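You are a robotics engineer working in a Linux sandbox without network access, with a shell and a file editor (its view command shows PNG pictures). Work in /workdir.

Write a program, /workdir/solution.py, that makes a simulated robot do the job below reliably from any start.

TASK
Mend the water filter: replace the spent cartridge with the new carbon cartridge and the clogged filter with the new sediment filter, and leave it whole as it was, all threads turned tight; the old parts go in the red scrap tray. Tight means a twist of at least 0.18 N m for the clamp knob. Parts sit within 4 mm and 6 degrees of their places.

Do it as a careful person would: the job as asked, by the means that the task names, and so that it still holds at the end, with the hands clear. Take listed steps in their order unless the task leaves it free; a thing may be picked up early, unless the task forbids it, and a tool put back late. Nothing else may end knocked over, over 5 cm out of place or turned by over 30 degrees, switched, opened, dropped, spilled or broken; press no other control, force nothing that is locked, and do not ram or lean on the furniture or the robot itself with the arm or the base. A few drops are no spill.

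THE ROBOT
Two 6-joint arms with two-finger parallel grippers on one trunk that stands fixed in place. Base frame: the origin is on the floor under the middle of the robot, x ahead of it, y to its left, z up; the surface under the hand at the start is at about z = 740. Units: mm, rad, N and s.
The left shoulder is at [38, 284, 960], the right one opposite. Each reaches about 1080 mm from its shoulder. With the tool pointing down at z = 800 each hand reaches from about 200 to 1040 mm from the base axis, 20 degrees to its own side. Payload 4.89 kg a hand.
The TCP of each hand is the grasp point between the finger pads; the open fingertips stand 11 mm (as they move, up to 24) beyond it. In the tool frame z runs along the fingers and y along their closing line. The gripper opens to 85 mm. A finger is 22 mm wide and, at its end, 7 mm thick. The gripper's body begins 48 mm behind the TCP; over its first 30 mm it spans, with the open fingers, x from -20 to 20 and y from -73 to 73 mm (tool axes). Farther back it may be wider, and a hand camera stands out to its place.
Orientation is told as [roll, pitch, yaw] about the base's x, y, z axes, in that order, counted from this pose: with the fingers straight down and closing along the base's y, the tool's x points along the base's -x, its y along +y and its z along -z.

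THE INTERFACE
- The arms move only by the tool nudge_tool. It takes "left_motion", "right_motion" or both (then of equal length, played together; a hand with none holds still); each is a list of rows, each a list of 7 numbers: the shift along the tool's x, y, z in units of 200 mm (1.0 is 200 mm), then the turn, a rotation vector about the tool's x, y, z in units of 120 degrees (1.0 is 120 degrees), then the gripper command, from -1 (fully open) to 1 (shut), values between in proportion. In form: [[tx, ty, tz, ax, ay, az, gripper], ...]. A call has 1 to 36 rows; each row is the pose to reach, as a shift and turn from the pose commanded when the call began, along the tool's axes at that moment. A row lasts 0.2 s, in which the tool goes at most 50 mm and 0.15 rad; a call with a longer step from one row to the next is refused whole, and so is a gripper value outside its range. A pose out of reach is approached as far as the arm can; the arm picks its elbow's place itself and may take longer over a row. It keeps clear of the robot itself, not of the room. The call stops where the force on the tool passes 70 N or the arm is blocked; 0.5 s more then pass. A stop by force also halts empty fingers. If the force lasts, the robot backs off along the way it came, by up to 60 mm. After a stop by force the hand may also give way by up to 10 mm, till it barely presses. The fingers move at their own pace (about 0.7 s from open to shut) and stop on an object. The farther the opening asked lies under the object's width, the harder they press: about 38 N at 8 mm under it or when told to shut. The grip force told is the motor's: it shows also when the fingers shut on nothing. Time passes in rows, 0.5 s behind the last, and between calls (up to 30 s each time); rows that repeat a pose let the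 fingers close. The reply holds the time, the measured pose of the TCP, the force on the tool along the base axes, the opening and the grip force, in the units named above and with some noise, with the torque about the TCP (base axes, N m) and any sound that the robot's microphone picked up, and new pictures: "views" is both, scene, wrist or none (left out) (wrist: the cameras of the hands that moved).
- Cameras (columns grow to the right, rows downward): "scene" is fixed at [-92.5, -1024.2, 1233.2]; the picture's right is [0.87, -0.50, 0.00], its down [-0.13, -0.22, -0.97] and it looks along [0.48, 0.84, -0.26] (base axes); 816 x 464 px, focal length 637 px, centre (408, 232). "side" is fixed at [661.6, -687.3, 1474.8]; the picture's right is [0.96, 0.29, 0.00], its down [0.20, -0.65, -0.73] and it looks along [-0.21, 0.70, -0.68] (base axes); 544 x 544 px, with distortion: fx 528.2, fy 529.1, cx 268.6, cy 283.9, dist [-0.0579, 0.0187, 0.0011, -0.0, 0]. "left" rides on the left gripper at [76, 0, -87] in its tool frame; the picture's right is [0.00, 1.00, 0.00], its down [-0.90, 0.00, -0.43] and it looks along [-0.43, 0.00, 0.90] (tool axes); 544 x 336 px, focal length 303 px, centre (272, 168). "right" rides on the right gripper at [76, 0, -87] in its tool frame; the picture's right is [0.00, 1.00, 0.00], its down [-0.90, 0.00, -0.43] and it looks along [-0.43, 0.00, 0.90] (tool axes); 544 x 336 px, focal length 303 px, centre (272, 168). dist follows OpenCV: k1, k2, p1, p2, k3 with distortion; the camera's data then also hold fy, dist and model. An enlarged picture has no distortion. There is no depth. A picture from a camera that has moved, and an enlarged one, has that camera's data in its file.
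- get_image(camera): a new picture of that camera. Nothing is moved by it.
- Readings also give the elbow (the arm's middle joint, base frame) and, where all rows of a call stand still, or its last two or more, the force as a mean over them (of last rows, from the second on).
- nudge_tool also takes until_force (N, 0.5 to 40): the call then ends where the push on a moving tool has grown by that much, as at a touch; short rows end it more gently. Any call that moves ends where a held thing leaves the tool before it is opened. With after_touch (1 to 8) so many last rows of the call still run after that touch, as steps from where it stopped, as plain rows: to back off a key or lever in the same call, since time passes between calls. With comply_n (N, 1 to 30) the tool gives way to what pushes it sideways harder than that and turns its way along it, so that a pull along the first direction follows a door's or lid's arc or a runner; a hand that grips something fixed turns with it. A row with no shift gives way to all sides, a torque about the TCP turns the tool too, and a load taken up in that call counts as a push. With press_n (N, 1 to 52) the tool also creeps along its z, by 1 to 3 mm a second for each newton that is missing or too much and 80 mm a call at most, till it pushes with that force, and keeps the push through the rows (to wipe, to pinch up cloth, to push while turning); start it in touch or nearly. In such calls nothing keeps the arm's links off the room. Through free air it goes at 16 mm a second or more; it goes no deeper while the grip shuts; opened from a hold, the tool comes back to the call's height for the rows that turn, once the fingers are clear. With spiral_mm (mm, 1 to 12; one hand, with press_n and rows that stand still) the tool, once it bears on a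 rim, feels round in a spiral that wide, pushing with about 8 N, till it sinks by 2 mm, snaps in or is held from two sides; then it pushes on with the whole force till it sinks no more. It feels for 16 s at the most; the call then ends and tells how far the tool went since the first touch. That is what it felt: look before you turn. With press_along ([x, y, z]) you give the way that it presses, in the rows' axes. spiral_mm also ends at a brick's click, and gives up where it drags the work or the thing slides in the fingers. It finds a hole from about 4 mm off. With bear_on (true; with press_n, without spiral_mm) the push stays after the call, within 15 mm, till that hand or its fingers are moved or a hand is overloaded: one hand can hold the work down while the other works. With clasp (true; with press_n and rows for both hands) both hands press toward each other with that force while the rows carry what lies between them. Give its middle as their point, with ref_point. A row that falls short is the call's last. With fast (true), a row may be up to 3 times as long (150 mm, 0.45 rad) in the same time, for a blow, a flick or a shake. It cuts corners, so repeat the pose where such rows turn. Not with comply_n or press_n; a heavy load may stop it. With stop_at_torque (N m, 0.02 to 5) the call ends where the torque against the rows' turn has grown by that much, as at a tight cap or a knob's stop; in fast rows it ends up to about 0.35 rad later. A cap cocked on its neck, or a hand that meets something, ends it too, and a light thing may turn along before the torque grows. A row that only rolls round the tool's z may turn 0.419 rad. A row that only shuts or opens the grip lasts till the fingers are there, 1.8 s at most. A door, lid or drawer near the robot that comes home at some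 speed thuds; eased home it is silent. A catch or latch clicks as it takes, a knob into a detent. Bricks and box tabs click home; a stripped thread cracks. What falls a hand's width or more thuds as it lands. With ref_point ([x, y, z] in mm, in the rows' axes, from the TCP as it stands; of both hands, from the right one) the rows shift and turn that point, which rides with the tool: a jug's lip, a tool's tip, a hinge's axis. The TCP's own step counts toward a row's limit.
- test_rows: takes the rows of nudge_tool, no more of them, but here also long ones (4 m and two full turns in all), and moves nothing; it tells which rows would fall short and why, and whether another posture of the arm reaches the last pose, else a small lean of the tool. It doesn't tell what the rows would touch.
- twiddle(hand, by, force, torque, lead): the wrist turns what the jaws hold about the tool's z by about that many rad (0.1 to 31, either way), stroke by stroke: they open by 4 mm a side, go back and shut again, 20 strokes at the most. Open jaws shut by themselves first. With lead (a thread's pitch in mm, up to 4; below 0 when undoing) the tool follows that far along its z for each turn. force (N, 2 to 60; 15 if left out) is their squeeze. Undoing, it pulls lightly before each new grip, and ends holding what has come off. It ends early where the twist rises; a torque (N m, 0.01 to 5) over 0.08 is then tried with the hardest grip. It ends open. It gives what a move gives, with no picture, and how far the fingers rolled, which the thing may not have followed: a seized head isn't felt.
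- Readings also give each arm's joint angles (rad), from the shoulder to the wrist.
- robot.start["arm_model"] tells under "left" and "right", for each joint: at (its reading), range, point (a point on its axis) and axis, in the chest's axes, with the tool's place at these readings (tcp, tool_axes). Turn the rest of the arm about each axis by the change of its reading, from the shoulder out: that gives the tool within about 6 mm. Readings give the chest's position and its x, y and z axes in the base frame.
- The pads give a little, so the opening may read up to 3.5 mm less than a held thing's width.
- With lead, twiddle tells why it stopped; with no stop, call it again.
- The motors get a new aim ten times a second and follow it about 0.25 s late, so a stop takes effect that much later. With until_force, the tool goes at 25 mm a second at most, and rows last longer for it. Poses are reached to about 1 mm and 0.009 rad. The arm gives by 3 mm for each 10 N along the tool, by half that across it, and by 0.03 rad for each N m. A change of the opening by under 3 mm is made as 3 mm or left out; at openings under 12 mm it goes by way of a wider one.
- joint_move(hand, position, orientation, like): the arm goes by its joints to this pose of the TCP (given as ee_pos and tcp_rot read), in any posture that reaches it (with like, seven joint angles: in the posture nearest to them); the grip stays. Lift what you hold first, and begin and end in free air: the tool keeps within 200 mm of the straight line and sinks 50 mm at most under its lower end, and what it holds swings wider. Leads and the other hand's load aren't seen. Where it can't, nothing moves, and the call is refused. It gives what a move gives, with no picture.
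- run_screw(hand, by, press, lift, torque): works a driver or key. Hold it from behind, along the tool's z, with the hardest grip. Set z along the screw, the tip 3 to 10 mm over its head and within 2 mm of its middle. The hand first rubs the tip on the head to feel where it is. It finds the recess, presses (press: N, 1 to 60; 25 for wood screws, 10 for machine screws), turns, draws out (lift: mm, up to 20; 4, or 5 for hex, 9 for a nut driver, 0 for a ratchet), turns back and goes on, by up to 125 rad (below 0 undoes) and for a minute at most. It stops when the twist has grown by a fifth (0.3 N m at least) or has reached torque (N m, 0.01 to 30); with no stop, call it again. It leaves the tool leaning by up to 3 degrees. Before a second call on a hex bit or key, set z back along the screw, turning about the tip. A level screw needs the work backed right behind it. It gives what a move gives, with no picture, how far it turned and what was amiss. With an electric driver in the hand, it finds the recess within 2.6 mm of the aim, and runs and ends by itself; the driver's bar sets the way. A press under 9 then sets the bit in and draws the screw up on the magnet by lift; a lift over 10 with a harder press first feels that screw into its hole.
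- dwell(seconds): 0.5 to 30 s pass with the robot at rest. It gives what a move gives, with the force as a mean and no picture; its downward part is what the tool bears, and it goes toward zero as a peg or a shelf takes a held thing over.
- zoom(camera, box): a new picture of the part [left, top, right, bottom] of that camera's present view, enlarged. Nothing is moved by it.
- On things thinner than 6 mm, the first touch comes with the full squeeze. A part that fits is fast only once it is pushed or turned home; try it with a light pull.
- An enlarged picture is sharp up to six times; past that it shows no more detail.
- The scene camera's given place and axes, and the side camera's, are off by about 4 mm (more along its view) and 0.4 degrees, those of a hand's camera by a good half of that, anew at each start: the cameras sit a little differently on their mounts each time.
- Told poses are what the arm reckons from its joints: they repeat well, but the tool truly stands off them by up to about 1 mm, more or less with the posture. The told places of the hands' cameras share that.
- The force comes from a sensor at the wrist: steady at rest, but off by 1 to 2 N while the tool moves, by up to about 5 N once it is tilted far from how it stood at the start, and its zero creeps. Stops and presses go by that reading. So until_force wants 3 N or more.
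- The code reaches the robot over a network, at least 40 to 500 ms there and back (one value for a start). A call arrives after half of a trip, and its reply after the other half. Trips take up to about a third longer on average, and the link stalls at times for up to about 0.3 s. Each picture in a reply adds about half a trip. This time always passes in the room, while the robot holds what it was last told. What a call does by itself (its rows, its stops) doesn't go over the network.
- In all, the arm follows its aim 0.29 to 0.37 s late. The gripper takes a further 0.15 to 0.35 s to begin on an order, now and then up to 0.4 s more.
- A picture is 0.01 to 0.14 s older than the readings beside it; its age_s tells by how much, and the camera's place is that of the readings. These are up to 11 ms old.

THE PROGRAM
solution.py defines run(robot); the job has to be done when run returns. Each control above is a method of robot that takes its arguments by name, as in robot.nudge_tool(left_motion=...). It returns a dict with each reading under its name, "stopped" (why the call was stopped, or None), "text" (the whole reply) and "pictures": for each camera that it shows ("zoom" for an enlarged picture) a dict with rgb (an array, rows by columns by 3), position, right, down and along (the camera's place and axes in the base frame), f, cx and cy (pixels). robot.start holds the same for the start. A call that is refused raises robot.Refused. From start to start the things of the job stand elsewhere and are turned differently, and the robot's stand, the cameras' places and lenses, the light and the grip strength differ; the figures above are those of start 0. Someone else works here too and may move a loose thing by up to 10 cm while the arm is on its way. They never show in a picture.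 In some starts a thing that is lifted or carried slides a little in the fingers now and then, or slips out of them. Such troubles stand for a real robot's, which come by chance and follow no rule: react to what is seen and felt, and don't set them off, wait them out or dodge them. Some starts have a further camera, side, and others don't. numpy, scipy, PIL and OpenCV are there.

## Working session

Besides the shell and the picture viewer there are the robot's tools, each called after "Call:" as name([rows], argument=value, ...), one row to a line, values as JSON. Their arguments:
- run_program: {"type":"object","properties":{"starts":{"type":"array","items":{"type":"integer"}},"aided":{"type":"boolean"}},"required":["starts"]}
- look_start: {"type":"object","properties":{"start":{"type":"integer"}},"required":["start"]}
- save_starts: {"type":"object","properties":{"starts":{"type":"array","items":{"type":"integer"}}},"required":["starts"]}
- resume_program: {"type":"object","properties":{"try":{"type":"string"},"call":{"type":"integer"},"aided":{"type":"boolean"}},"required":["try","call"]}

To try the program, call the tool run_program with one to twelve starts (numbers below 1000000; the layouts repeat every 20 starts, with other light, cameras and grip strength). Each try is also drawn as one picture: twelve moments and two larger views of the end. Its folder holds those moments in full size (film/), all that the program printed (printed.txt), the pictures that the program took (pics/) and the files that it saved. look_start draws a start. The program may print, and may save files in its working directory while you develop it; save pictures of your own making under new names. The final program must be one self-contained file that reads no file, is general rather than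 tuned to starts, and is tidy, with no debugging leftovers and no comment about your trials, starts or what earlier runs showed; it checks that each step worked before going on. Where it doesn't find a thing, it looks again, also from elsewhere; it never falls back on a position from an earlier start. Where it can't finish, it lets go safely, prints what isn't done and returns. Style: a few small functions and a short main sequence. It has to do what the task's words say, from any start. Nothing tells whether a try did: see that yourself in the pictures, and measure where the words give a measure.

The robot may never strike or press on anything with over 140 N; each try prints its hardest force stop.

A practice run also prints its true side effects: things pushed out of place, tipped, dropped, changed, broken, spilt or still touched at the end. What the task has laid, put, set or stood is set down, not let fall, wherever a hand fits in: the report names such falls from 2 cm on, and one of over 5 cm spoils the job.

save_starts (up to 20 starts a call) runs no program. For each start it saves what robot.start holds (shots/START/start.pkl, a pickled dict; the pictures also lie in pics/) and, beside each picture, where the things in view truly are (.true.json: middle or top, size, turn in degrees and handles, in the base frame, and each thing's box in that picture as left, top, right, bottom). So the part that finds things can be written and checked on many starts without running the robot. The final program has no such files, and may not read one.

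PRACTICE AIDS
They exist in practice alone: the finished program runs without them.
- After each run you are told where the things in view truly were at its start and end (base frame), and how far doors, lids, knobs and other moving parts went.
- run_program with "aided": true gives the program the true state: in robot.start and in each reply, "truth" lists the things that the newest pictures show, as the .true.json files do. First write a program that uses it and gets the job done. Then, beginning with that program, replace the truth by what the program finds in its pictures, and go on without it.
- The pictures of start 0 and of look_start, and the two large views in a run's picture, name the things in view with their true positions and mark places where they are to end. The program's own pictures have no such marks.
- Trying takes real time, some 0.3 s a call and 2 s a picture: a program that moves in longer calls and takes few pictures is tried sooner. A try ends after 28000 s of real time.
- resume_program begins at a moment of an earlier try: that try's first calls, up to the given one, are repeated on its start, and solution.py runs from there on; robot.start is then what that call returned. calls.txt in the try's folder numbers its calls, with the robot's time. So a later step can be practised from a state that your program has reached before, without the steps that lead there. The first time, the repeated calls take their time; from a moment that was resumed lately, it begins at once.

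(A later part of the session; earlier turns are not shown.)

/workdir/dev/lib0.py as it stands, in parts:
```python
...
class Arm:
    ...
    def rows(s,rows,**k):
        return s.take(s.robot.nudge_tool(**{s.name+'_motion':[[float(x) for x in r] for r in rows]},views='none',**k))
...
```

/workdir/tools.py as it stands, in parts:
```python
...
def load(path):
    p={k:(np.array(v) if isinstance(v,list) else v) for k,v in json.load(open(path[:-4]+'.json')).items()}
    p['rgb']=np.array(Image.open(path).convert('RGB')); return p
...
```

```bash
cd /workdir; cat dev/main.py
```

```text
"""Mends the water filter.

The left hand takes off the knob and the housing and parks them on the grey tray, the right hand
puts the old parts in the red tray, and the left hand builds the filter up again. Things are found
by laying their outlines over the hand cameras' pictures. Units: mm, degrees, N.
"""
from contextlib import suppress

import cv2
import numpy as np
from scipy.spatial.transform import Rotation

UP = np.array([0., 0., 1.])
PITCH_AXIS = np.array([0., -1., 0.])
STRAIGHT = np.eye(3)
DOWNWARD = np.diag([-1., 1., -1.])
TABLE = 740
TRAY_FLOOR = TABLE + 4
BASE_TOP = TABLE + 30
ROD_TIP = TABLE + 174
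CLEAR_HEIGHT = ROD_TIP + 36
THREAD_PITCH = 1.25
TIGHT = .26
SEEN = .25

# Tints weigh log red, green and blue: a thing has its tint where each row beats the surroundings by 1.
BLUE, RED, GREY = [(-2, 0, 2), (0, -3, 3)], [(4, -4, 0)], [(11, -25, 11), (-5, 0, 0)]
ORANGE, WHITE, DARK = [(0, 4, -4), (8, 0, -8)], [(4, 0, 0), (0, 0, 4)], [(-3, 0, 0), (0, 0, -3)]


class Trouble(Exception):
    """A step did not work."""


# ---------------------------------------------------------------- geometry

def unit(v):
    return v / (np.linalg.norm(v, axis=-1, keepdims=True) + 1e-12)


def apart(a, b):
    """Distance as seen from above."""
    return np.linalg.norm((a - b)[..., :2], axis=-1)


def at_height(point, z):
    return np.array([point[0], point[1], z])


def turn(degrees):
    return Rotation.from_rotvec(np.radians(degrees)).as_matrix()


def turns(step, span=360):
    return [turn(UP * yaw) for yaw in range(0, span, step)]


def circle(radius, sides=24):
    angles = np.arange(sides) * 2 * np.pi / sides
    return (radius * np.array([np.cos(angles), np.sin(angles), 0 * angles])).T


def rectangle(x, y):
    return np.array([[x, y, 0], [-x, y, 0], [-x, -y, 0], [x, -y, 0]], float)


def grid(x, y, step):
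    return np.mgrid[-x:x + .1:step, -y:y + .1:step, 0:1].reshape(3, -1).T


def prism(corners, low, high, waist=1):
    """Points on a prism's edges, with each edge's direction and the normals of the two faces at it."""
    side = np.roll(corners, -1, 0) - corners
    along, up = unit(side), np.tile(UP, (len(side), 1))
    out = np.cross(along, UP)
    shares = np.linspace(.1, .9, 9) if len(side) == 4 else [0, .5]
    rims = [(corners + s * side + z * UP, along, out, way * up) for s in shares for z, way in ((low, -1), (high, 1))]
    walls = [(corners * waist + z * UP, up, out, np.roll(out, 1, 0)) for z in np.arange(low + 4, high - 3, 7)]
    return np.hstack(rims + walls)


class Thing:
    """A thing's looks and, once it has been seen, its pose. The place is the middle of its top."""

    def __init__(self, name, tint, radius, height, shape, yaws=(STRAIGHT,), extra=()):
        self.name, self.tint, self.radius, self.height, self.shape, self.yaws = name, tint, radius, height, shape, yaws
        self.body = np.vstack([shape[0], *extra])
        self.place, self.axes = None, STRAIGHT

    def points(self):
        return self.body @ self.axes.T + self.place

    def bottom(self):
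        return self.points()[:, 2].min()

    def poses(self):
        """The heights and the turns in which it may rest."""
        return [(TABLE + self.height, self.yaws)]

    def edge(self, a, b, c, d):
        """How much four colours in a row look like its edge, with the edge between b and c."""
        return contrast(b, c) - (contrast(a, b) + contrast(c, d)) / 2


class Tray(Thing):
    def edge(self, a, b, c, d):
        return abs(np.log(a * b / (c * d)) @ self.tint[0]) / 20 - .08


class Part(Thing):
    """A part that sits on the rod with its top at seat, and is gripped depth below that top."""

    def __init__(self, name, tint, width, height, seat, depth, tilt=0, shape=None, yaws=(STRAIGHT,)):
        tube = prism(circle(width / 2 + .1), -height, 0, .97)
        super().__init__(name, tint, width / 2, height, tube if shape is None else shape, yaws, [tube[0]])
        self.width, self.seat, self.depth, self.tilt = width, seat, depth, tilt

    def upright(self):
        return self.axes[2, 2] > np.cos(np.radians(20))

    def poses(self):
        return [(TRAY_FLOOR + self.height, self.yaws)]


# ---------------------------------------------------------------- seeing

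def contrast(a, b):
    return np.linalg.norm(a - b, axis=-1) / ((a + b).mean(-1) / 2 + 10)


class View:
    """A hand camera's picture, corrected for the camera's mount, with what hides the scene masked."""

    def __init__(self, picture, mount, hidden):
        self.f, self.centre = picture['f'], np.array([picture['cx'], picture['cy']]) - .5
        self.eye, self.axes = np.array(picture['position']), np.array([picture[k] for k in ('right', 'down', 'along')])
        self.eye, self.axes = self.mounted(mount)
        self.rgb = cv2.GaussianBlur(picture['rgb'].astype(np.float32) + 4, (0, 0), .8)
        self.free = np.pad(np.ones(np.array(self.rgb.shape[:2]) - 6, np.float32), 3)
        for points in hidden:
            cv2.fillConvexPoly(self.free, cv2.convexHull(self.project(points).astype(np.int32)), 0)

    def mounted(self, mount):
        return self.eye + mount[:3] @ self.axes, turn(mount[3:]) @ self.axes

    def project(self, points, mount=np.zeros(6)):
        eye, axes = self.mounted(mount)
        rays = (points - eye) @ axes.T
        return self.centre + self.f * rays[..., :2] / np.maximum(rays[..., 2:], 1)

    def outline(self, shape, places, axes):
        """The edge points that show at each place: whose they are, the points, pixels, normals and px per mm."""
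        points, along, one, other = shape @ axes.T
        front = [(self.eye - places) @ n.T > (points * n).sum(1) for n in (one, other)]
        owner, i = np.nonzero((front[0] != front[1]) | (front[0] & ((one * other).sum(1) < .1)))
        points = points[i] + places[owner]
        pixels = self.project(points)
        normals = unit(self.project(points + along[i]) - pixels)[:, ::-1] * [1, -1]
        return owner, shape[0, i], pixels, normals, self.f / np.maximum((points - self.eye) @ self.axes[2:].T, 1)


def sample(image, pixels):
    flat = np.vstack([pixels.reshape(-1, 2), [0, 0]]).astype(np.float32)[None]
    pieces = np.array_split(flat, flat.shape[1] // 30000 + 1, 1)
    values = [cv2.remap(image, p, None, cv2.INTER_LINEAR, borderMode=cv2.BORDER_REPLICATE)[0] for p in pieces]
    return np.concatenate(values)[:-1].reshape(pixels.shape[:-1] + image.shape[2:])


def agreement(view, thing, places, axes, blur=1):
    """For each place, how much stronger the picture's edges are on the outline than beside it, up to 1."""
    owner, _, pixels, normals, scale = view.outline(thing.shape, places, axes)
    step = normals * np.maximum(scale * max(thing.radius / 25, blur), 2)
    edge = thing.edge(*(sample(view.rgb, pixels + k * step) for k in (-3, -1, 1, 3)))
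    seen = sample(view.free, pixels - 3 * step) * sample(view.free, pixels + 3 * step)
    found, free, whole = (np.bincount(owner, w, len(places)) for w in (seen * edge / (abs(edge) + .1), seen, None))
    return found / np.maximum(free, .6 * whole + 1)


def nearest_edges(view, pixels, step):
    """How many steps (-10 to 10) from each pixel the best edge lies, and how sure that is."""
    spots = pixels[:, None] + np.arange(-12, 13)[:, None] * step[:, None]
    line = sample(view.rgb, spots)
    slope = contrast(line[:, 2:], line[:, :-2]) * (sample(view.free, spots).min(1, keepdims=True) > .99)
    k = (slope[:, 1:-1] * np.exp(-(np.arange(-10, 11) / 12) ** 2)).argmax(1)
    a, b, c = (slope[np.arange(len(k)), k + i] for i in range(3))
    peak = (b >= a) & (b > c)
    sure = peak * np.minimum(np.maximum(b, contrast(line[:, 0], line[:, -1])) / .2, 1)
    return k - 10 + peak * (a - c) / (a - 2 * b + c - 1e-9) / 2, sure


def fit(views, shape, place, axes, slack, reaches=(3, 2, 1.5, 1.5)):
    """Draws the outline onto the edges. slack: the play in its shift, its turn and the camera's mount."""
    slack, change = np.pad(slack, (0, 12 - len(slack))), np.zeros(12)

    def posed(q):
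        return place + (q * slack)[:3], turn((q * slack)[3:6]) @ axes, (q * slack)[6:]

    def drawn(view, points, q):
        shifted, turned, mount = posed(q)
        return view.project(points @ turned.T + shifted, mount)

    def gaps(view, reach):
        shifted, turned, _ = posed(change)
        _, points, _, normals, scale = view.outline(shape, shifted[None], turned)
        pixels = drawn(view, points, change)
        steps, sure = nearest_edges(view, pixels, normals * scale * reach / 12)
        slopes = [((drawn(view, points, change + d / 100) - pixels) * normals / scale).sum(1) * 100 for d in np.eye(12)]
        return [steps * reach / 12, sure, *slopes]

    for reach in reaches:
        table, step = np.hstack([gaps(view, reach) for view in views]), np.zeros(12)
        gap, sure, slopes = table[0], table[1], table[2:]
        for width in (1, .5, .3, .2, .2):
            weighted = slopes * 4 * sure / (1 + ((gap - step @ slopes) / (reach * width)) ** 2) ** 2
            step = np.linalg.solve(weighted @ slopes.T + np.eye(12), weighted @ gap - change)
        change = change + step
    return posed(change)


def best_fit(view, thing, places, yaws, weigh, slack=(5, 5, 0)):
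    """Fits from the likeliest few places and turns; gives the best as (score, place, axes)."""
    scores, fits = np.array([agreement(view, thing, places, axes, 2) for axes in yaws]) * weigh(places), []
    for _ in range(min(len(places), 6)):
        i, j = np.unravel_index(scores.argmax(), scores.shape)
        place, axes, _ = fit([view], thing.shape, places[j], yaws[i], [*slack, 0, 0, 5 * (len(yaws) > 1)])
        fits.append(((agreement(view, thing, place[None], axes) * weigh(place[None]))[0], place, axes))
        scores[:, np.linalg.norm(places - places[j], axis=1) < 3.5] = -1
    return max(fits, key=lambda guess: guess[0])


def near(expected):
    return lambda places: 1 / (1 + (apart(places, expected) / 10) ** 2)


def search(view, thing, places, yaws):
    """The best fit among the places that have the thing's tint."""
    tint = np.log(view.rgb) @ np.float32(thing.tint).T

    def tinted(spots):
        inner, outer = (view.project(spots[:, None] + circle(thing.radius * k, 12)) for k in (.8, 1.8))
        lead = sample(tint, inner) - np.median(sample(tint, outer), 1, keepdims=True)
        return (np.clip(lead, 0, 1).min(2) * sample(view.free, inner)).mean(1)

    places = places[np.argsort(-tinted(places))[:1200]]
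    return best_fit(view, thing, places, yaws, lambda spots: np.minimum(2 * tinted(spots), 1))


# ---------------------------------------------------------------- the arms

def finger_corners(width):
    """Corners of the two fingers in the tool's frame."""
    tip = 25 - 13 * (width / 85) ** 2.5
    finger = np.array([(x, width / 2 + y, tip - z) for x in (-12, 12) for y, z in ((0, 0), (9, 0), (20, 25), (55, 50), (0, 60))])
    return finger, finger * [1, -1, 1]


def hand_balls(width):
    """Balls (x, y, z, radius) in the tool's frame that cover the fingers, the hand and its camera."""
    y = width / 2
    finger = np.array([(0, y + 4, 12, 12), (0, y + 5, -6, 12), (0, y + 16, -25, 19), (0, y / 2 + 32, -50, 23), (0, 32, -70, 22)])
    return np.vstack([finger, finger * [1, -1, 1, 1], (0, 0, -68, 20), (82, 0, -98, 28), (55, 0, -105, 18), (-48, 0, -103, 31),
                      [(0, 0, z, 43) for z in (-110, -145, -195, -242, -270)]])


def wrist_balls(side, place, axes):
    """Balls that cover the wrist's joints and the forearm's end, and how much reach the arm has to spare."""
    shoulder = np.array([60, 420 * side, 960])
    last = place - 242 * axes[:, 2]
    bearing = np.arctan2(*(last - shoulder)[1::-1]) + side * np.arcsin(min(134 / apart(last, shoulder), 1))
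    out = side * np.array([-np.sin(bearing), np.cos(bearing), 0])
    link = side * unit(np.cross(axes[:, 2], out))
    first = last - 100 * link + 127 * out
    centres = [last - k * link for k in (50, 100, 136)] + [first + k * out for k in (-67, 0, 30)]
    return np.c_[centres, np.full(6, 45)], 805 - np.linalg.norm(first - shoulder)


class Arm:
    def __init__(self, robot, name, side):
        self.robot, self.name, self.side = robot, name, side
        self.mount, self.opening, self.held, self.hold = np.zeros(6), 85, None, None
        self.read(robot.start)

    def read(self, reply):
        """Takes in the readings, carries the held part along and tells why the call stopped."""
        self.place = np.array(reply[self.name + '_ee_pos'], float)
        self.axes = Rotation.from_euler('xyz', reply[self.name + '_tcp_rot']).as_matrix() @ DOWNWARD
        self.width, self.twist = reply[self.name + '_width'], reply[self.name + '_moment'][2]
        part, stopped = self.held, reply.get('stopped') or ''
        if part and ('left the tool' in stopped or self.width < part.width - 4):
            self.held = None
            raise Trouble(f'the {part.name} slipped out of the fingers')
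        if part:
            part.place, part.axes = self.place + self.axes @ self.hold[0], self.axes @ self.hold[1]
        return stopped

    def carry(self, part):
        """Notes how the part lies in the hand; the jaws have centred it between them."""
        self.held, self.hold = part, ((part.place - self.place) @ self.axes * [1, 0, 1], self.axes.T @ part.axes)

    def nudge(self, shift=np.zeros(3), spin=np.zeros(3), rows=1, **options):
        grip = 1 - 2 * self.opening / 85
        motion = [[*(shift * k / 200).tolist(), *(spin * k / 120).tolist(), grip] for k in np.arange(1, rows + 1) / rows]
        return self.read(self.robot.nudge_tool(**{self.name + '_motion': motion}, views='none', **options))

    def set_opening(self, opening):
        self.opening = min(float(opening), 85)
        self.nudge()

    def twiddle(self, **options):
        return self.read(self.robot.twiddle(hand=self.name, force=30, **options))

    def move(self, place, axes, **options):
        shift = (place - self.place) @ self.axes
        spin = np.degrees(Rotation.from_matrix(self.axes.T @ axes).as_rotvec())
        return self.nudge(shift, spin, int(max(np.linalg.norm(shift) / 40, np.linalg.norm(spin) / 8)) + 1, **options)

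    def go(self, place, axes, within=3):
        """Moves through free air and checks the arrival."""
        for _ in range(4):
            if np.linalg.norm(place - self.place) < within and abs(axes - self.axes).max() < within / 150:
                return
            if self.move(place, axes):
                break
        if np.linalg.norm(place - self.place) > 3:
            raise Trouble(f'the {self.name} arm did not get to its place')

    def feel(self, place, axes, force=5):
        """Moves slowly and straight up or down until something is touched; tells the way that is left."""
        for z in np.linspace(self.place[2], place[2], int(abs(place[2] - self.place[2]) / 45) + 2)[1:]:
            if self.move(at_height(place, z), axes, until_force=force):
< truncated lines 332-374 >
...(np.linalg.norm(gaps, axis=2) - balls[:, 3:]).min(), spare)

    def choose(self, poses, opening, obstacles):
        """The pose with the most room, among those that point down and ahead."""
        def merit(pose):
            heading = np.degrees(np.arctan2(-pose[1][0, 1], pose[1][1, 1]))
            return min(self.room(*pose, opening, obstacles), 22) - .1 * abs(heading + 15 * self.side)
        return max((pose for pose in poses if pose[1][1, 1] > -.1), key=merit)


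# ---------------------------------------------------------------- the job

class Job:
    def __init__(self, robot):
        self.left, self.right = Arm(robot, 'left', 1), Arm(robot, 'right', -1)
        base = np.hstack([prism(circle(35.7), -11, -1.5), prism(rectangle(74.7, 54.7) + [21.7, 0, 0], -42, -14.4)])
        spout = grid(32, 6, 4) + [101, 34, 115]
        rod = circle(4, 4) + UP * (ROD_TIP - TABLE - 42)
        self.filter = Thing('water filter', BLUE, 41, 42, base, turns(6), [spout, rod])
        self.grey = Tray('grey tray', GREY, 100, 14, prism(rectangle(95, 130), -6, -6), turns(4, 180))
        self.red = Tray('red tray', RED, 75, 30, prism(rectangle(84, 74), -28, 0), turns(4, 180))
        self.spent = Part('spent cartridge', DARK, 46, 75, BASE_TOP + 75, 24, tilt=40)
        self.carbon = Part('carbon cartridge', BLUE, 46, 75, BASE_TOP + 75, 24, tilt=40)
        self.clogged = Part('clogged filter', ORANGE, 46, 42, BASE_TOP + 117, 12)
        self.sediment = Part('sediment filter', WHITE, 46, 42, BASE_TOP + 117, 12)
        self.lid = prism(circle(29.05), -6, 0)
        self.housing = Part('housing', BLUE, 58, 128, BASE_TOP + 128, 20, shape=np.hstack([self.lid, prism(circle(4.6, 8), 0, 0)]))
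        lobes = circle(17 - .85 * np.cos(np.arange(36) * np.pi / 3), 36)
        self.knob = Part('clamp knob', DARK, 31, 23, BASE_TOP + 151, 8, shape=prism(lobes, -15.2, -2.2), yaws=turns(6, 60))
        self.parts = [self.knob, self.housing, self.clogged, self.spent, self.carbon, self.sediment]

    def seat(self, part):
        return at_height(self.filter.place, part.seat)

    def on_rod(self, part):
        return part.place is not None and apart(part.place, self.filter.place) < 6

    def obstacles(self, part, place):
        things = [t for t in (self.filter, self.grey, self.red, *self.parts) if t is not part and t.place is not None]
        points = np.vstack([t.points() for t in things])
        return points[apart(points, place) > 40]

    # Finding things

    def confirm(self, view, thing):
        """Measures the thing where it is thought to be; tells whether it is there."""
        yaws = [thing.axes @ yaw for yaw in (thing.yaws if thing is self.knob else [STRAIGHT])]
        score, place, axes = best_fit(view, thing, thing.place + grid(6, 6, 1.5), yaws, near(thing.place))
        if score > SEEN:
            thing.place, thing.axes = place, axes
        return score > SEEN

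    def best_pose(self, view, thing, area):
        guesses = [search(view, thing, area + UP * height, yaws) for height, yaws in thing.poses()]
        if thing in self.parts:
            heights = self.seat(thing) + np.outer([0, 8, 16], UP)
            guesses.append(best_fit(view, thing, heights, thing.yaws, near(self.filter.place)))
        return max(guesses, key=lambda guess: guess[0])

    def find(self, arm, thing):
        """Looks where the thing was last, then over the table; a second, closer look has to agree."""
        lookouts = [np.array([x, y * arm.side, TABLE]) for x in (560, 680, 420) for y in (180, 20, 340)]
        if thing.place is not None:
            lookouts.insert(0, thing.place)
        for lookout in lookouts:
            view = arm.look_down_on(lookout, TABLE + 380)
            score, place, _ = self.best_pose(view, thing, grid(300, 400, 4) + [560, 160 * arm.side, 0])
            if score > SEEN:
                view = self.look_at(arm, thing, place)
                score, again, axes = self.best_pose(view, thing, at_height(place, 0) + grid(30, 30, 2))
                if score > 1.3 * SEEN and apart(again, place) < 20:
                    thing.place, thing.axes = again, axes
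                    return
        raise Trouble(f'the {thing.name} was not found')

    def look_at(self, arm, thing, place):
        """A near view of the thing, past the hand's load and past what is on the rod."""
        if thing in self.parts:
            return arm.look_down_on(place, TABLE + 250)
        aside = np.array([0, 120 * arm.side * (1 if thing is self.filter else -1), 0]) if arm.held else 0
        return arm.look_down_on(place + aside, TABLE + 330, [part for part in self.parts if self.on_rod(part)])

    def check(self, arm, thing):
        if not self.confirm(self.look_at(arm, thing, thing.place), thing):
            self.find(arm, thing)

    def calibrate(self, arm):
        """Finds how the camera sits on the hand from views of the housing's lid from all around."""
        self.find(arm, self.filter)
        lid, views = self.seat(self.housing), []
        arm.mount = np.zeros(6)
        for yaw, offset in ((-90, (0, 0, 110)), (-45, (30, 60, 150)), (0, (0, 0, 100)), (45, (20, -60, 150)), (90, (0, 0, 110))):
            axes = turn(UP * yaw * arm.side) @ DOWNWARD
            arm.move(lid - axes @ offset, axes)
            views.append(arm.look())
        slack = [5, 5, 0, 0, 0, 0, 2, 2, 2, .3, .3, .3]
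        lid, _, arm.mount = fit(views, self.lid, lid, STRAIGHT, slack, (8, 6, 4, 2.5, 1.5, 1.5))
        for part in (self.knob, self.housing, self.clogged, self.spent):
            part.place = at_height(lid, part.seat)
        self.filter.place = at_height(lid, self.filter.place[2])
        if not self.confirm(arm.look(), self.housing):
            raise Trouble(f'the {arm.name} camera could not be calibrated')

    # Handling parts

    def grasp_pose(self, arm, part):
        point = part.place - part.axes[:, 2] * part.depth
        poses = []
        for yaw in turns(60 if part is self.knob else 6):
            axes = part.axes @ yaw @ turn(PITCH_AXIS * part.tilt) @ DOWNWARD
            back = max(part.bottom() + 27 - point[2], 0)
            poses.append((point - axes[:, 2] * back, axes))
        return arm.choose(poses, part.width + 22, self.obstacles(part, point))

    def take(self, arm, part):
        """Measures the part from just above it and once more between the fingers, then grips it."""
        place, axes = self.grasp_pose(arm, part)
        arm.opening = min(part.width + 22, 85)
        arm.travel(place + 80 * UP, axes)
        if not self.confirm(arm.look(), part):
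            raise Trouble(f'the {part.name} is not where it was')
        place, axes = self.grasp_pose(arm, part)
        arm.travel(place + 80 * UP, axes)
        if arm.feel(place, axes) > 3:
            raise Trouble(f'something is in the way of the fingers at the {part.name}')
        arm.go(place, axes, .5)
        if not self.on_rod(part):
            score, seen, _ = best_fit(arm.look(), part, part.place + grid(2, 2, 2), [part.axes], near(part.place))
            if score < .4 * SEEN:
                raise Trouble(f'the {part.name} is not between the fingers')
            part.place = seen if score > SEEN else part.place
        arm.set_opening(part.width - 12)
        if abs(arm.width - part.width) > 4:
            raise Trouble(f'the grip on the {part.name} failed')

    def unscrew(self, arm):
        for _ in range(5):
            if 'come off' in arm.twiddle(by=-31, lead=-THREAD_PITCH):
                self.knob.place = at_height(self.knob.place, ROD_TIP + 15)
                self.knob.axes = arm.axes @ DOWNWARD
                return
        raise Trouble('the clamp knob did not come off')

    def lift(self, arm, part):
        self.take(arm, part)
        on_rod = self.on_rod(part)
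        if on_rod and part is self.knob:
            self.unscrew(arm)
        arm.carry(part)
        if arm.feel(arm.place + UP * (ROD_TIP + 15 - part.bottom() if on_rod else 30), arm.axes, 12) > 5:
            raise Trouble(f'the {part.name} is stuck')

    def measure_slide(self, arm, part):
        """Sees how far the part has slid down in the fingers."""
        places = part.place + np.outer(np.arange(-45, 8), UP)
        score, place, _ = best_fit(arm.picture(), part, places, [part.axes], near(part.place), (1, 1, 3))
        if score > .6 * SEEN:
            part.place = at_height(part.place, place[2])
        arm.carry(part)

    def put_pose(self, arm, part, top):
        """The hand's pose in which the held part stands with its top there."""
        level = Rotation.align_vectors([UP], [part.axes[:, 2]])[0].as_matrix() @ arm.axes
        poses = [(top - yaw @ level @ arm.hold[0], yaw @ level) for yaw in turns(6)]
        return arm.choose(poses, part.width + 14, self.obstacles(part, top))

    def release(self, arm, part):
        arm.held = None
        arm.set_opening(part.width + 14)
        arm.feel(arm.place + 45 * UP, arm.axes)
        arm.go(arm.place + 35 * UP, arm.axes)

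    def free_spot(self, part, tray):
        """The spot on the tray that is farthest from everything else."""
        spots = (grid(45, 75, 15) if tray is self.grey else grid(36, 0, 72)) @ tray.axes.T + tray.place
        others = np.vstack([t.points() for t in (self.filter, *self.parts) if t is not part and t.place is not None])
        return spots[apart(spots[:, None], others).min(1).argmax()]

    def lower(self, arm, part, place, axes, top):
        """Lowers the part till it touches; tells whether its top has come down to that height."""
        arm.feel(place - 6 * UP, axes)
        if part.place[2] > top + 4:
            self.measure_slide(arm, part)
        return part.place[2] < top + 4

    def set_down(self, arm, part, tray):
        with suppress(Trouble):
            self.check(arm, tray)
        top = at_height(self.free_spot(part, tray), TRAY_FLOOR + part.height)
        place, axes = self.put_pose(arm, part, top)
        arm.travel(place + 95 * UP, axes)
        self.measure_slide(arm, part)
        if not self.lower(arm, part, place, axes, top[2] + 2):
            raise Trouble(f'something is in the way on the {tray.name}')
        part.place[2] = top[2]
        self.release(arm, part)

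    def slip_on(self, arm, part):
        """Lowers the part over the rod; where it catches, it tries again a little to each side."""
        self.check(arm, self.filter)
        top = self.seat(part) + UP * (8 if part is self.knob else 0)
        place, axes = self.put_pose(arm, part, top)
        arm.travel(place + UP * (CLEAR_HEIGHT + 10 - top[2] + part.height), axes)
        self.measure_slide(arm, part)
        for offset in (0, *circle(1.2, 6), *circle(2.4, 10), *circle(3.6, 12)):
            arm.go(at_height(place + offset, arm.place[2] + 4), axes, .4)
            if self.lower(arm, part, place + offset, axes, top[2]):
                part.place[2] = top[2]
                return
        raise Trouble(f'the {part.name} does not go on the rod')

    def tighten(self, arm):
        """Takes the knob by its full height, turns it down and proves the twist with a short turn."""
        knob, arm.held = self.knob, None
        arm.set_opening(knob.width + 10)
        arm.feel(at_height(self.filter.place, knob.place[2] + 4), arm.axes)
        for _ in range(4):
            if 'torque asked' in arm.twiddle(by=18, lead=THREAD_PITCH, torque=TIGHT):
                break
        idle = arm.twist
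        arm.set_opening(knob.width - 12)
        for _ in range(6):
            if arm.twist - idle < TIGHT:
                arm.nudge(spin=UP)
        if arm.twist - idle < .85 * TIGHT:
            raise Trouble('the clamp knob is not tight')
        knob.place, knob.axes = self.seat(knob), arm.axes @ DOWNWARD

    def placed(self, part, goal):
        if goal is self.filter:
            return np.linalg.norm(part.place - self.seat(part)) < 3.5
        inside = abs((part.points() - goal.place) @ goal.axes)[:, :2] < goal.body[:, :2].max(0)
        return inside.all() and part.bottom() < TRAY_FLOOR + 15

    def put(self, arm, part, goal):
        if goal is not self.filter:
            return self.set_down(arm, part, goal)
        self.slip_on(arm, part)
        if part is self.knob:
            self.tighten(arm)
        self.release(arm, part)

    def back_off(self, arm):
        """After trouble: gets clear of everything and sets down what the hand still holds."""
        if not arm.held:
            arm.set_opening(max(arm.opening, arm.width + 14))
        arm.feel(at_height(arm.place, max(arm.place[2], CLEAR_HEIGHT)), arm.axes, 12)
        if arm.held:
            self.set_down(arm, arm.held, self.grey if arm is self.left else self.red)

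    def bring(self, arm, part, goal):
        """Brings the part to a tray or onto the rod and sees that it is there, starting over after trouble."""
        trouble = None
        for _ in range(6):
            try:
                if trouble:
                    self.back_off(arm)
                    self.find(arm, part)
                    if part is not self.knob and self.placed(part, goal):
                        return
                self.lift(arm, part)
                self.put(arm, part, goal)
                if self.confirm(arm.look(), part) and self.placed(part, goal):
                    return
                raise Trouble(f'the {part.name} is not in its place')
            except Trouble as error:
                trouble = error
        raise trouble

    # The steps of the job

    def survey(self):
        self.left.park()
        self.calibrate(self.right)
        self.find(self.right, self.red)
        self.right.park()
        self.calibrate(self.left)
        for thing in (self.grey, self.carbon, self.sediment):
            self.find(self.left, thing)

    def open_filter(self):
        for part in (self.knob, self.housing):
            self.bring(self.left, part, self.grey)
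        self.left.park()

    def scrap_old_parts(self):
        for part in (self.clogged, self.spent):
            self.bring(self.right, part, self.red)
        self.right.park()

    def fit_new_parts(self):
        for part in (self.carbon, self.sediment):
            self.bring(self.left, part, self.filter)

    def close_filter(self):
        for part in (self.housing, self.knob):
            self.bring(self.left, part, self.filter)
        self.left.park()

    def give_up(self):
        for arm in (self.left, self.right):
            with suppress(Trouble):
                self.back_off(arm)
                arm.park()


def run(robot):
    job = Job(robot)
    steps = [job.survey, job.open_filter, job.scrap_old_parts, job.fit_new_parts, job.close_filter]
    try:
        while steps:
            steps[0]()
            steps.pop(0)
        print('The filter is mended.')
    except (Trouble, robot.Refused) as trouble:
        job.give_up()
        print(f'Not done, because {trouble}:', ', '.join(step.__name__.replace('_', ' ') for step in steps))
```

```bash
cd /workdir; cat dev/tail.py; cat dev/mk.sh; ls runs dev
```

```text
# ======================= practice logging =======================
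import pickle, time, traceback
LOG, DATA, STATE = [], [], dict(clock=0, truth={})
def log(*a, show=False):
    s = '%6.1f ' % STATE['clock'] + ' '.join(str(np.round(x, 2).tolist()) if isinstance(x, (np.ndarray, float, np.floating)) else str(x) for x in a)
    LOG.append(s)
    if show: print(s)
def wrap(owner, name, after):
    f = getattr(owner, name) if owner else globals()[name]
    def g(*a, **k):
        r = f(*a, **k); after(r, *a, **k); return r
    setattr(owner, name, g) if owner else globals().__setitem__(name, g)
NAMES = {'housing': 'clear housing', 'red tray': 'red scrap tray'}
def err(thing, place):
    t = STATE['truth'].get(NAMES.get(thing.name, thing.name))
    if not t or place is None: return ''
    c = np.array(t['centre'], float)
    if thing.name == 'water filter': c = at_height(c + turn(UP * t['yaw']) @ [-32.5, 0, 0], 782)
    elif t['tilt'] < 20: c[2] += thing.height / 2
    return 'err %s tilt %s' % ((place - c).round(1).tolist(), t['tilt'])
_read = Arm.read
def read(self, reply):
    STATE['clock'] = reply['clock']
    s = reply.get('stopped')
    if s: log('   stop', self.name, s[:70], np.array(reply[self.name + '_ee_pos']), np.array(reply[self.name + '_force']), show=not any(k in s for k in ('as much as was asked', 'come off', 'torque asked')))
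    self.force = np.array(reply[self.name + '_force']); self.twists = getattr(self, 'twists', [])[-8:] + [reply[self.name + '_moment'][2]]
    return _read(self, reply)
Arm.read = read
class Spy:
    def __init__(s, robot): s.r = robot
    def __getattr__(s, k): return getattr(s.r, k)
    def get_image(s, **k):
        r = s.r.get_image(**k); STATE['truth'] = {t['name']: t for t in r.get('truth') or [] if 'centre' in t}
        q = dict(r['pictures'][k['camera']]); q['rgb'] = cv2.imencode('.png', q['rgb'])[1]
        arm = getattr(STATE['job'], k['camera'])
        DATA.append(dict(tag='', pic=q, truth=r.get('truth'), p=arm.place, R=arm.axes, w=arm.width, mount=arm.mount, cam=k['camera'], fits=[])); return r
def on_refine(r, view, thing, *a, **k):
    DATA[-1]['fits'].append((thing.name, *r)); log('  #%d' % (len(DATA) - 1), thing.name, 'q', float(r[0]), r[1], 'ax', r[2][:, 2], err(thing, r[1]))
wrap(None, 'best_fit', on_refine)
wrap(Job, '__init__', lambda r, j, robot: STATE.update(job=j))
wrap(Job, 'calibrate', lambda r, j, arm: log('mount', arm.name, arm.mount, err(j.filter, j.filter.place)))
wrap(Job, 'find', lambda r, j, arm, t: log('found', t.name, t.place, t.axes[:, 2]))
wrap(Job, 'take', lambda r, j, arm, t, *a: log('took', t.name, arm.place, 'w', arm.width, 'F', arm.force))
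wrap(Job, 'measure_slide', lambda r, j, arm, t: log('  #%d slide' % (len(DATA) - 1), t.name, 'top over tcp', t.place[2] - arm.place[2], 'z', t.place[2], err(t, t.place)))
wrap(Job, 'slip_on', lambda r, j, arm, t: log('on', t.name, t.place - j.seat(t), 'F', arm.force))
wrap(Job, 'tighten', lambda r, j, arm: log('tight', arm.twists, arm.place))
wrap(Job, 'bring', lambda r, j, arm, t, g: log('BROUGHT', t.name, t.place - j.seat(t) if g is j.filter else t.place))
def on_choose(r, arm, poses, opening, obstacles):
    log('  pose', r[0], 'heading', np.degrees(np.arctan2(-r[1][0, 1], r[1][1, 1])), 'room', float(arm.room(*r, opening, obstacles)))
wrap(Arm, 'choose', on_choose)
def trouble_init(self, text): Exception.__init__(self, text); log('TROUBLE', text, show=True)
Trouble.__init__ = trouble_init
_run = run
def run(robot):
    t = time.process_time()
    try: _run(Spy(robot))
    except Exception: log(traceback.format_exc()[-900:], show=True)
    finally:
        log('cpu', time.process_time() - t, 'pics', len(DATA))
        open('log.txt', 'w').write('\n'.join(LOG)); pickle.dump(DATA, open('data.pkl', 'wb'))
cd /workdir
if [ "$1" = dev ]; then cat dev/main.py dev/tail.py $2 > solution.py; else cp dev/main.py solution.py; fi
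python3 -c "import ast;ast.parse(open('solution.py').read())"
dev:
c1.py
data.py
dp.py
e1.py
e2.py
e3.py
e4.py
e5.py
e6.py
e7.py
e8.py
e9.py
g1.py
g2.py
lg.sh
lib0.py
main.py
main_a.py
mk.sh
model.py
mounts.pkl
see.py
sh2.py
show.py
t1.py
t10.py
t11.py
t12.py
t13.py
t14.py
t14h.py
t15.py
t16.py
t17.py
t18.py
t2.py
t3.py
t4.py
t5.py
t6.py
t7.py
t8.py
t9.py
tail.py
vis.py
x1.py

runs:
002_start0
003_start0
004_start0
005_start0
006_start0
007_start0
008_start1
008_start2
008_start3
008_start4
009_start0
010_start1
010_start10
010_start4
010_start5
010_start6
010_start7
010_start8
010_start9
011_start11
011_start12
011_start13
011_start14
011_start15
011_start16
011_start17
011_start18
011_start19
011_start25
012_start0
013_start0
014_start0
015_start0
016_start21
016_start22
016_start23
016_start24
016_start26
016_start34
016_start35
016_start37
016_start38
016_start39
017_start22
017_start26
017_start27
017_start28
017_start29
017_start35
017_start37
017_start39
018_start2
```

```bash
cd /workdir; sed -n 326,380p dev/main.py; cat dev/x1.py; python3 - <<'E'
import pickle,collections
R=pickle.load(open('runs/018_start2/rows.pkl','rb'))
d=collections.defaultdict(list)
for b,p,h,t in R:
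    d[(tuple(b),p)].append((h,'every row is in reach' in t))
for k,v in d.items(): print(k,' '.join(f'{h}{"+" if ok else "x"}' for h,ok in v))
for b,p,h,t in R:
    if 'every row is in reach' not in t: print(b,p,h,t[:400]); break
E
```

```text
    def feel(self, place, axes, force=5):
        """Moves slowly and straight up or down until something is touched; tells the way that is left."""
        for z in np.linspace(self.place[2], place[2], int(abs(place[2] - self.place[2]) / 45) + 2)[1:]:
            if self.move(at_height(place, z), axes, until_force=force):
                break
        return abs(self.place[2] - place[2])

    def clear_height(self):
        """The height at which the hand and its load pass over everything."""
        return CLEAR_HEIGHT + (np.linalg.norm(self.held.points() - self.place, axis=1).max() if self.held else 40)

    def rise(self):
        self.go(at_height(self.place, max(self.place[2], self.clear_height() - 10)), self.axes, 12)

    def travel(self, place, axes):
        """Goes up, across above everything, and down to the place."""
        if apart(place, self.place) > 12 or abs(axes - self.axes).max() > .15:
            self.rise()
            self.go(at_height(place, max(place[2], self.clear_height())), axes)
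        self.go(place, axes)

    def picture(self, hidden=()):
        return View(self.robot.get_image(camera=self.name)['pictures'][self.name], self.mount, hidden)

    def look(self, ignore=()):
        """A picture in which the fingers, the load and the things to ignore are masked."""
        fingers = [corners @ self.axes.T + self.place for corners in finger_corners(self.width)]
        return self.picture(fingers + [thing.points() for thing in (self.held, *ignore) if thing])

    def look_down_on(self, point, height, ignore=()):
        """Takes a picture from above the point, or from as near to there as the arm gets."""
        self.rise()
        self.move(at_height(point, max(height, self.clear_height())) + [(point[2] - height) / 7, 0, 0], DOWNWARD)
        return self.look(ignore)

    def park(self):
        self.travel(np.array([380, 400 * self.side, 1150]), DOWNWARD)

    def room(self, place, axes, opening, obstacles):
        """The smallest gap around hand and wrist when they come straight down to this pose."""
        balls = hand_balls(opening)
        balls[:, :3] = balls[:, :3] @ axes.T + place
        balls = np.vstack([balls, wrist_balls(self.side, place, axes)[0]])
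        gaps = obstacles - balls[:, None, :3]
        gaps[..., 2] = np.minimum(gaps[..., 2], 0)
        spare = wrist_balls(self.side, at_height(place, CLEAR_HEIGHT + 70), axes)[1]
        return min((np.linalg.norm(gaps, axis=2) - balls[:, 3:]).min(), spare)

    def choose(self, poses, opening, obstacles):
        """The pose with the most room, among those that point down and ahead."""
        def merit(pose):
            heading = np.degrees(np.arctan2(-pose[1][0, 1], pose[1][1, 1]))
            return min(self.room(*pose, opening, obstacles), 22) - .1 * abs(heading + 15 * self.side)
        return max((pose for pose in poses if pose[1][1, 1] > -.1), key=merit)
def run(robot):
    j=Job(robot); a=j.left; out=[]
    for b in((300,100),(300,200),(300,300),(260,200),(340,150)):
        for p in(-50,40):
            row=[]
            for h in range(-90,91,30):
                ax=turn(UP*h)@turn(PITCH_AXIS*p)@DOWNWARD; sp=np.degrees(Rotation.from_matrix(a.axes.T@ax).as_rotvec())
                m=[[*((np.array([*b,z])-a.place)@a.axes/200).tolist(),*(sp/120).tolist(),-1] for z in(1020,766)]
                r=robot.test_rows(left_motion=m); out.append((b,p,h,r['text']))
    print({k:v for k,v in r.items() if k!='pictures'})
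    pickle.dump(out,open('rows.pkl','wb'))
((300, 100), -50) -90+ -60+ -30+ 0+ 30+ 60+ 90x
((300, 100), 40) -90+ -60x -30x 0x 30+ 60+ 90+
((300, 200), -50) -90+ -60+ -30+ 0+ 30+ 60+ 90x
((300, 200), 40) -90x -60x -30x 0x 30+ 60+ 90+
((300, 300), -50) -90+ -60+ -30+ 0+ 30+ 60+ 90x
((300, 300), 40) -90x -60x -30x 0x 30x 60+ 90+
((260, 200), -50) -90+ -60+ -30+ 0+ 30+ 60+ 90x
((260, 200), 40) -90x -60x -30x 0x 30x 60+ 90+
((340, 150), -50) -90+ -60+ -30+ 0+ 30+ 60+ 90+
((340, 150), 40) -90+ -60x -30x 0+ 30+ 60+ 90+
(300, 100) -50 90 left hand would fall short: row 2 (row 2: the arm would meet the robot's body; short by 81.0 mm and 0.0 rad; no clear posture reaches the last pose from here; it does with the tool turned by [-0.192, 0.122, -0.14] rad about the base axes)
```

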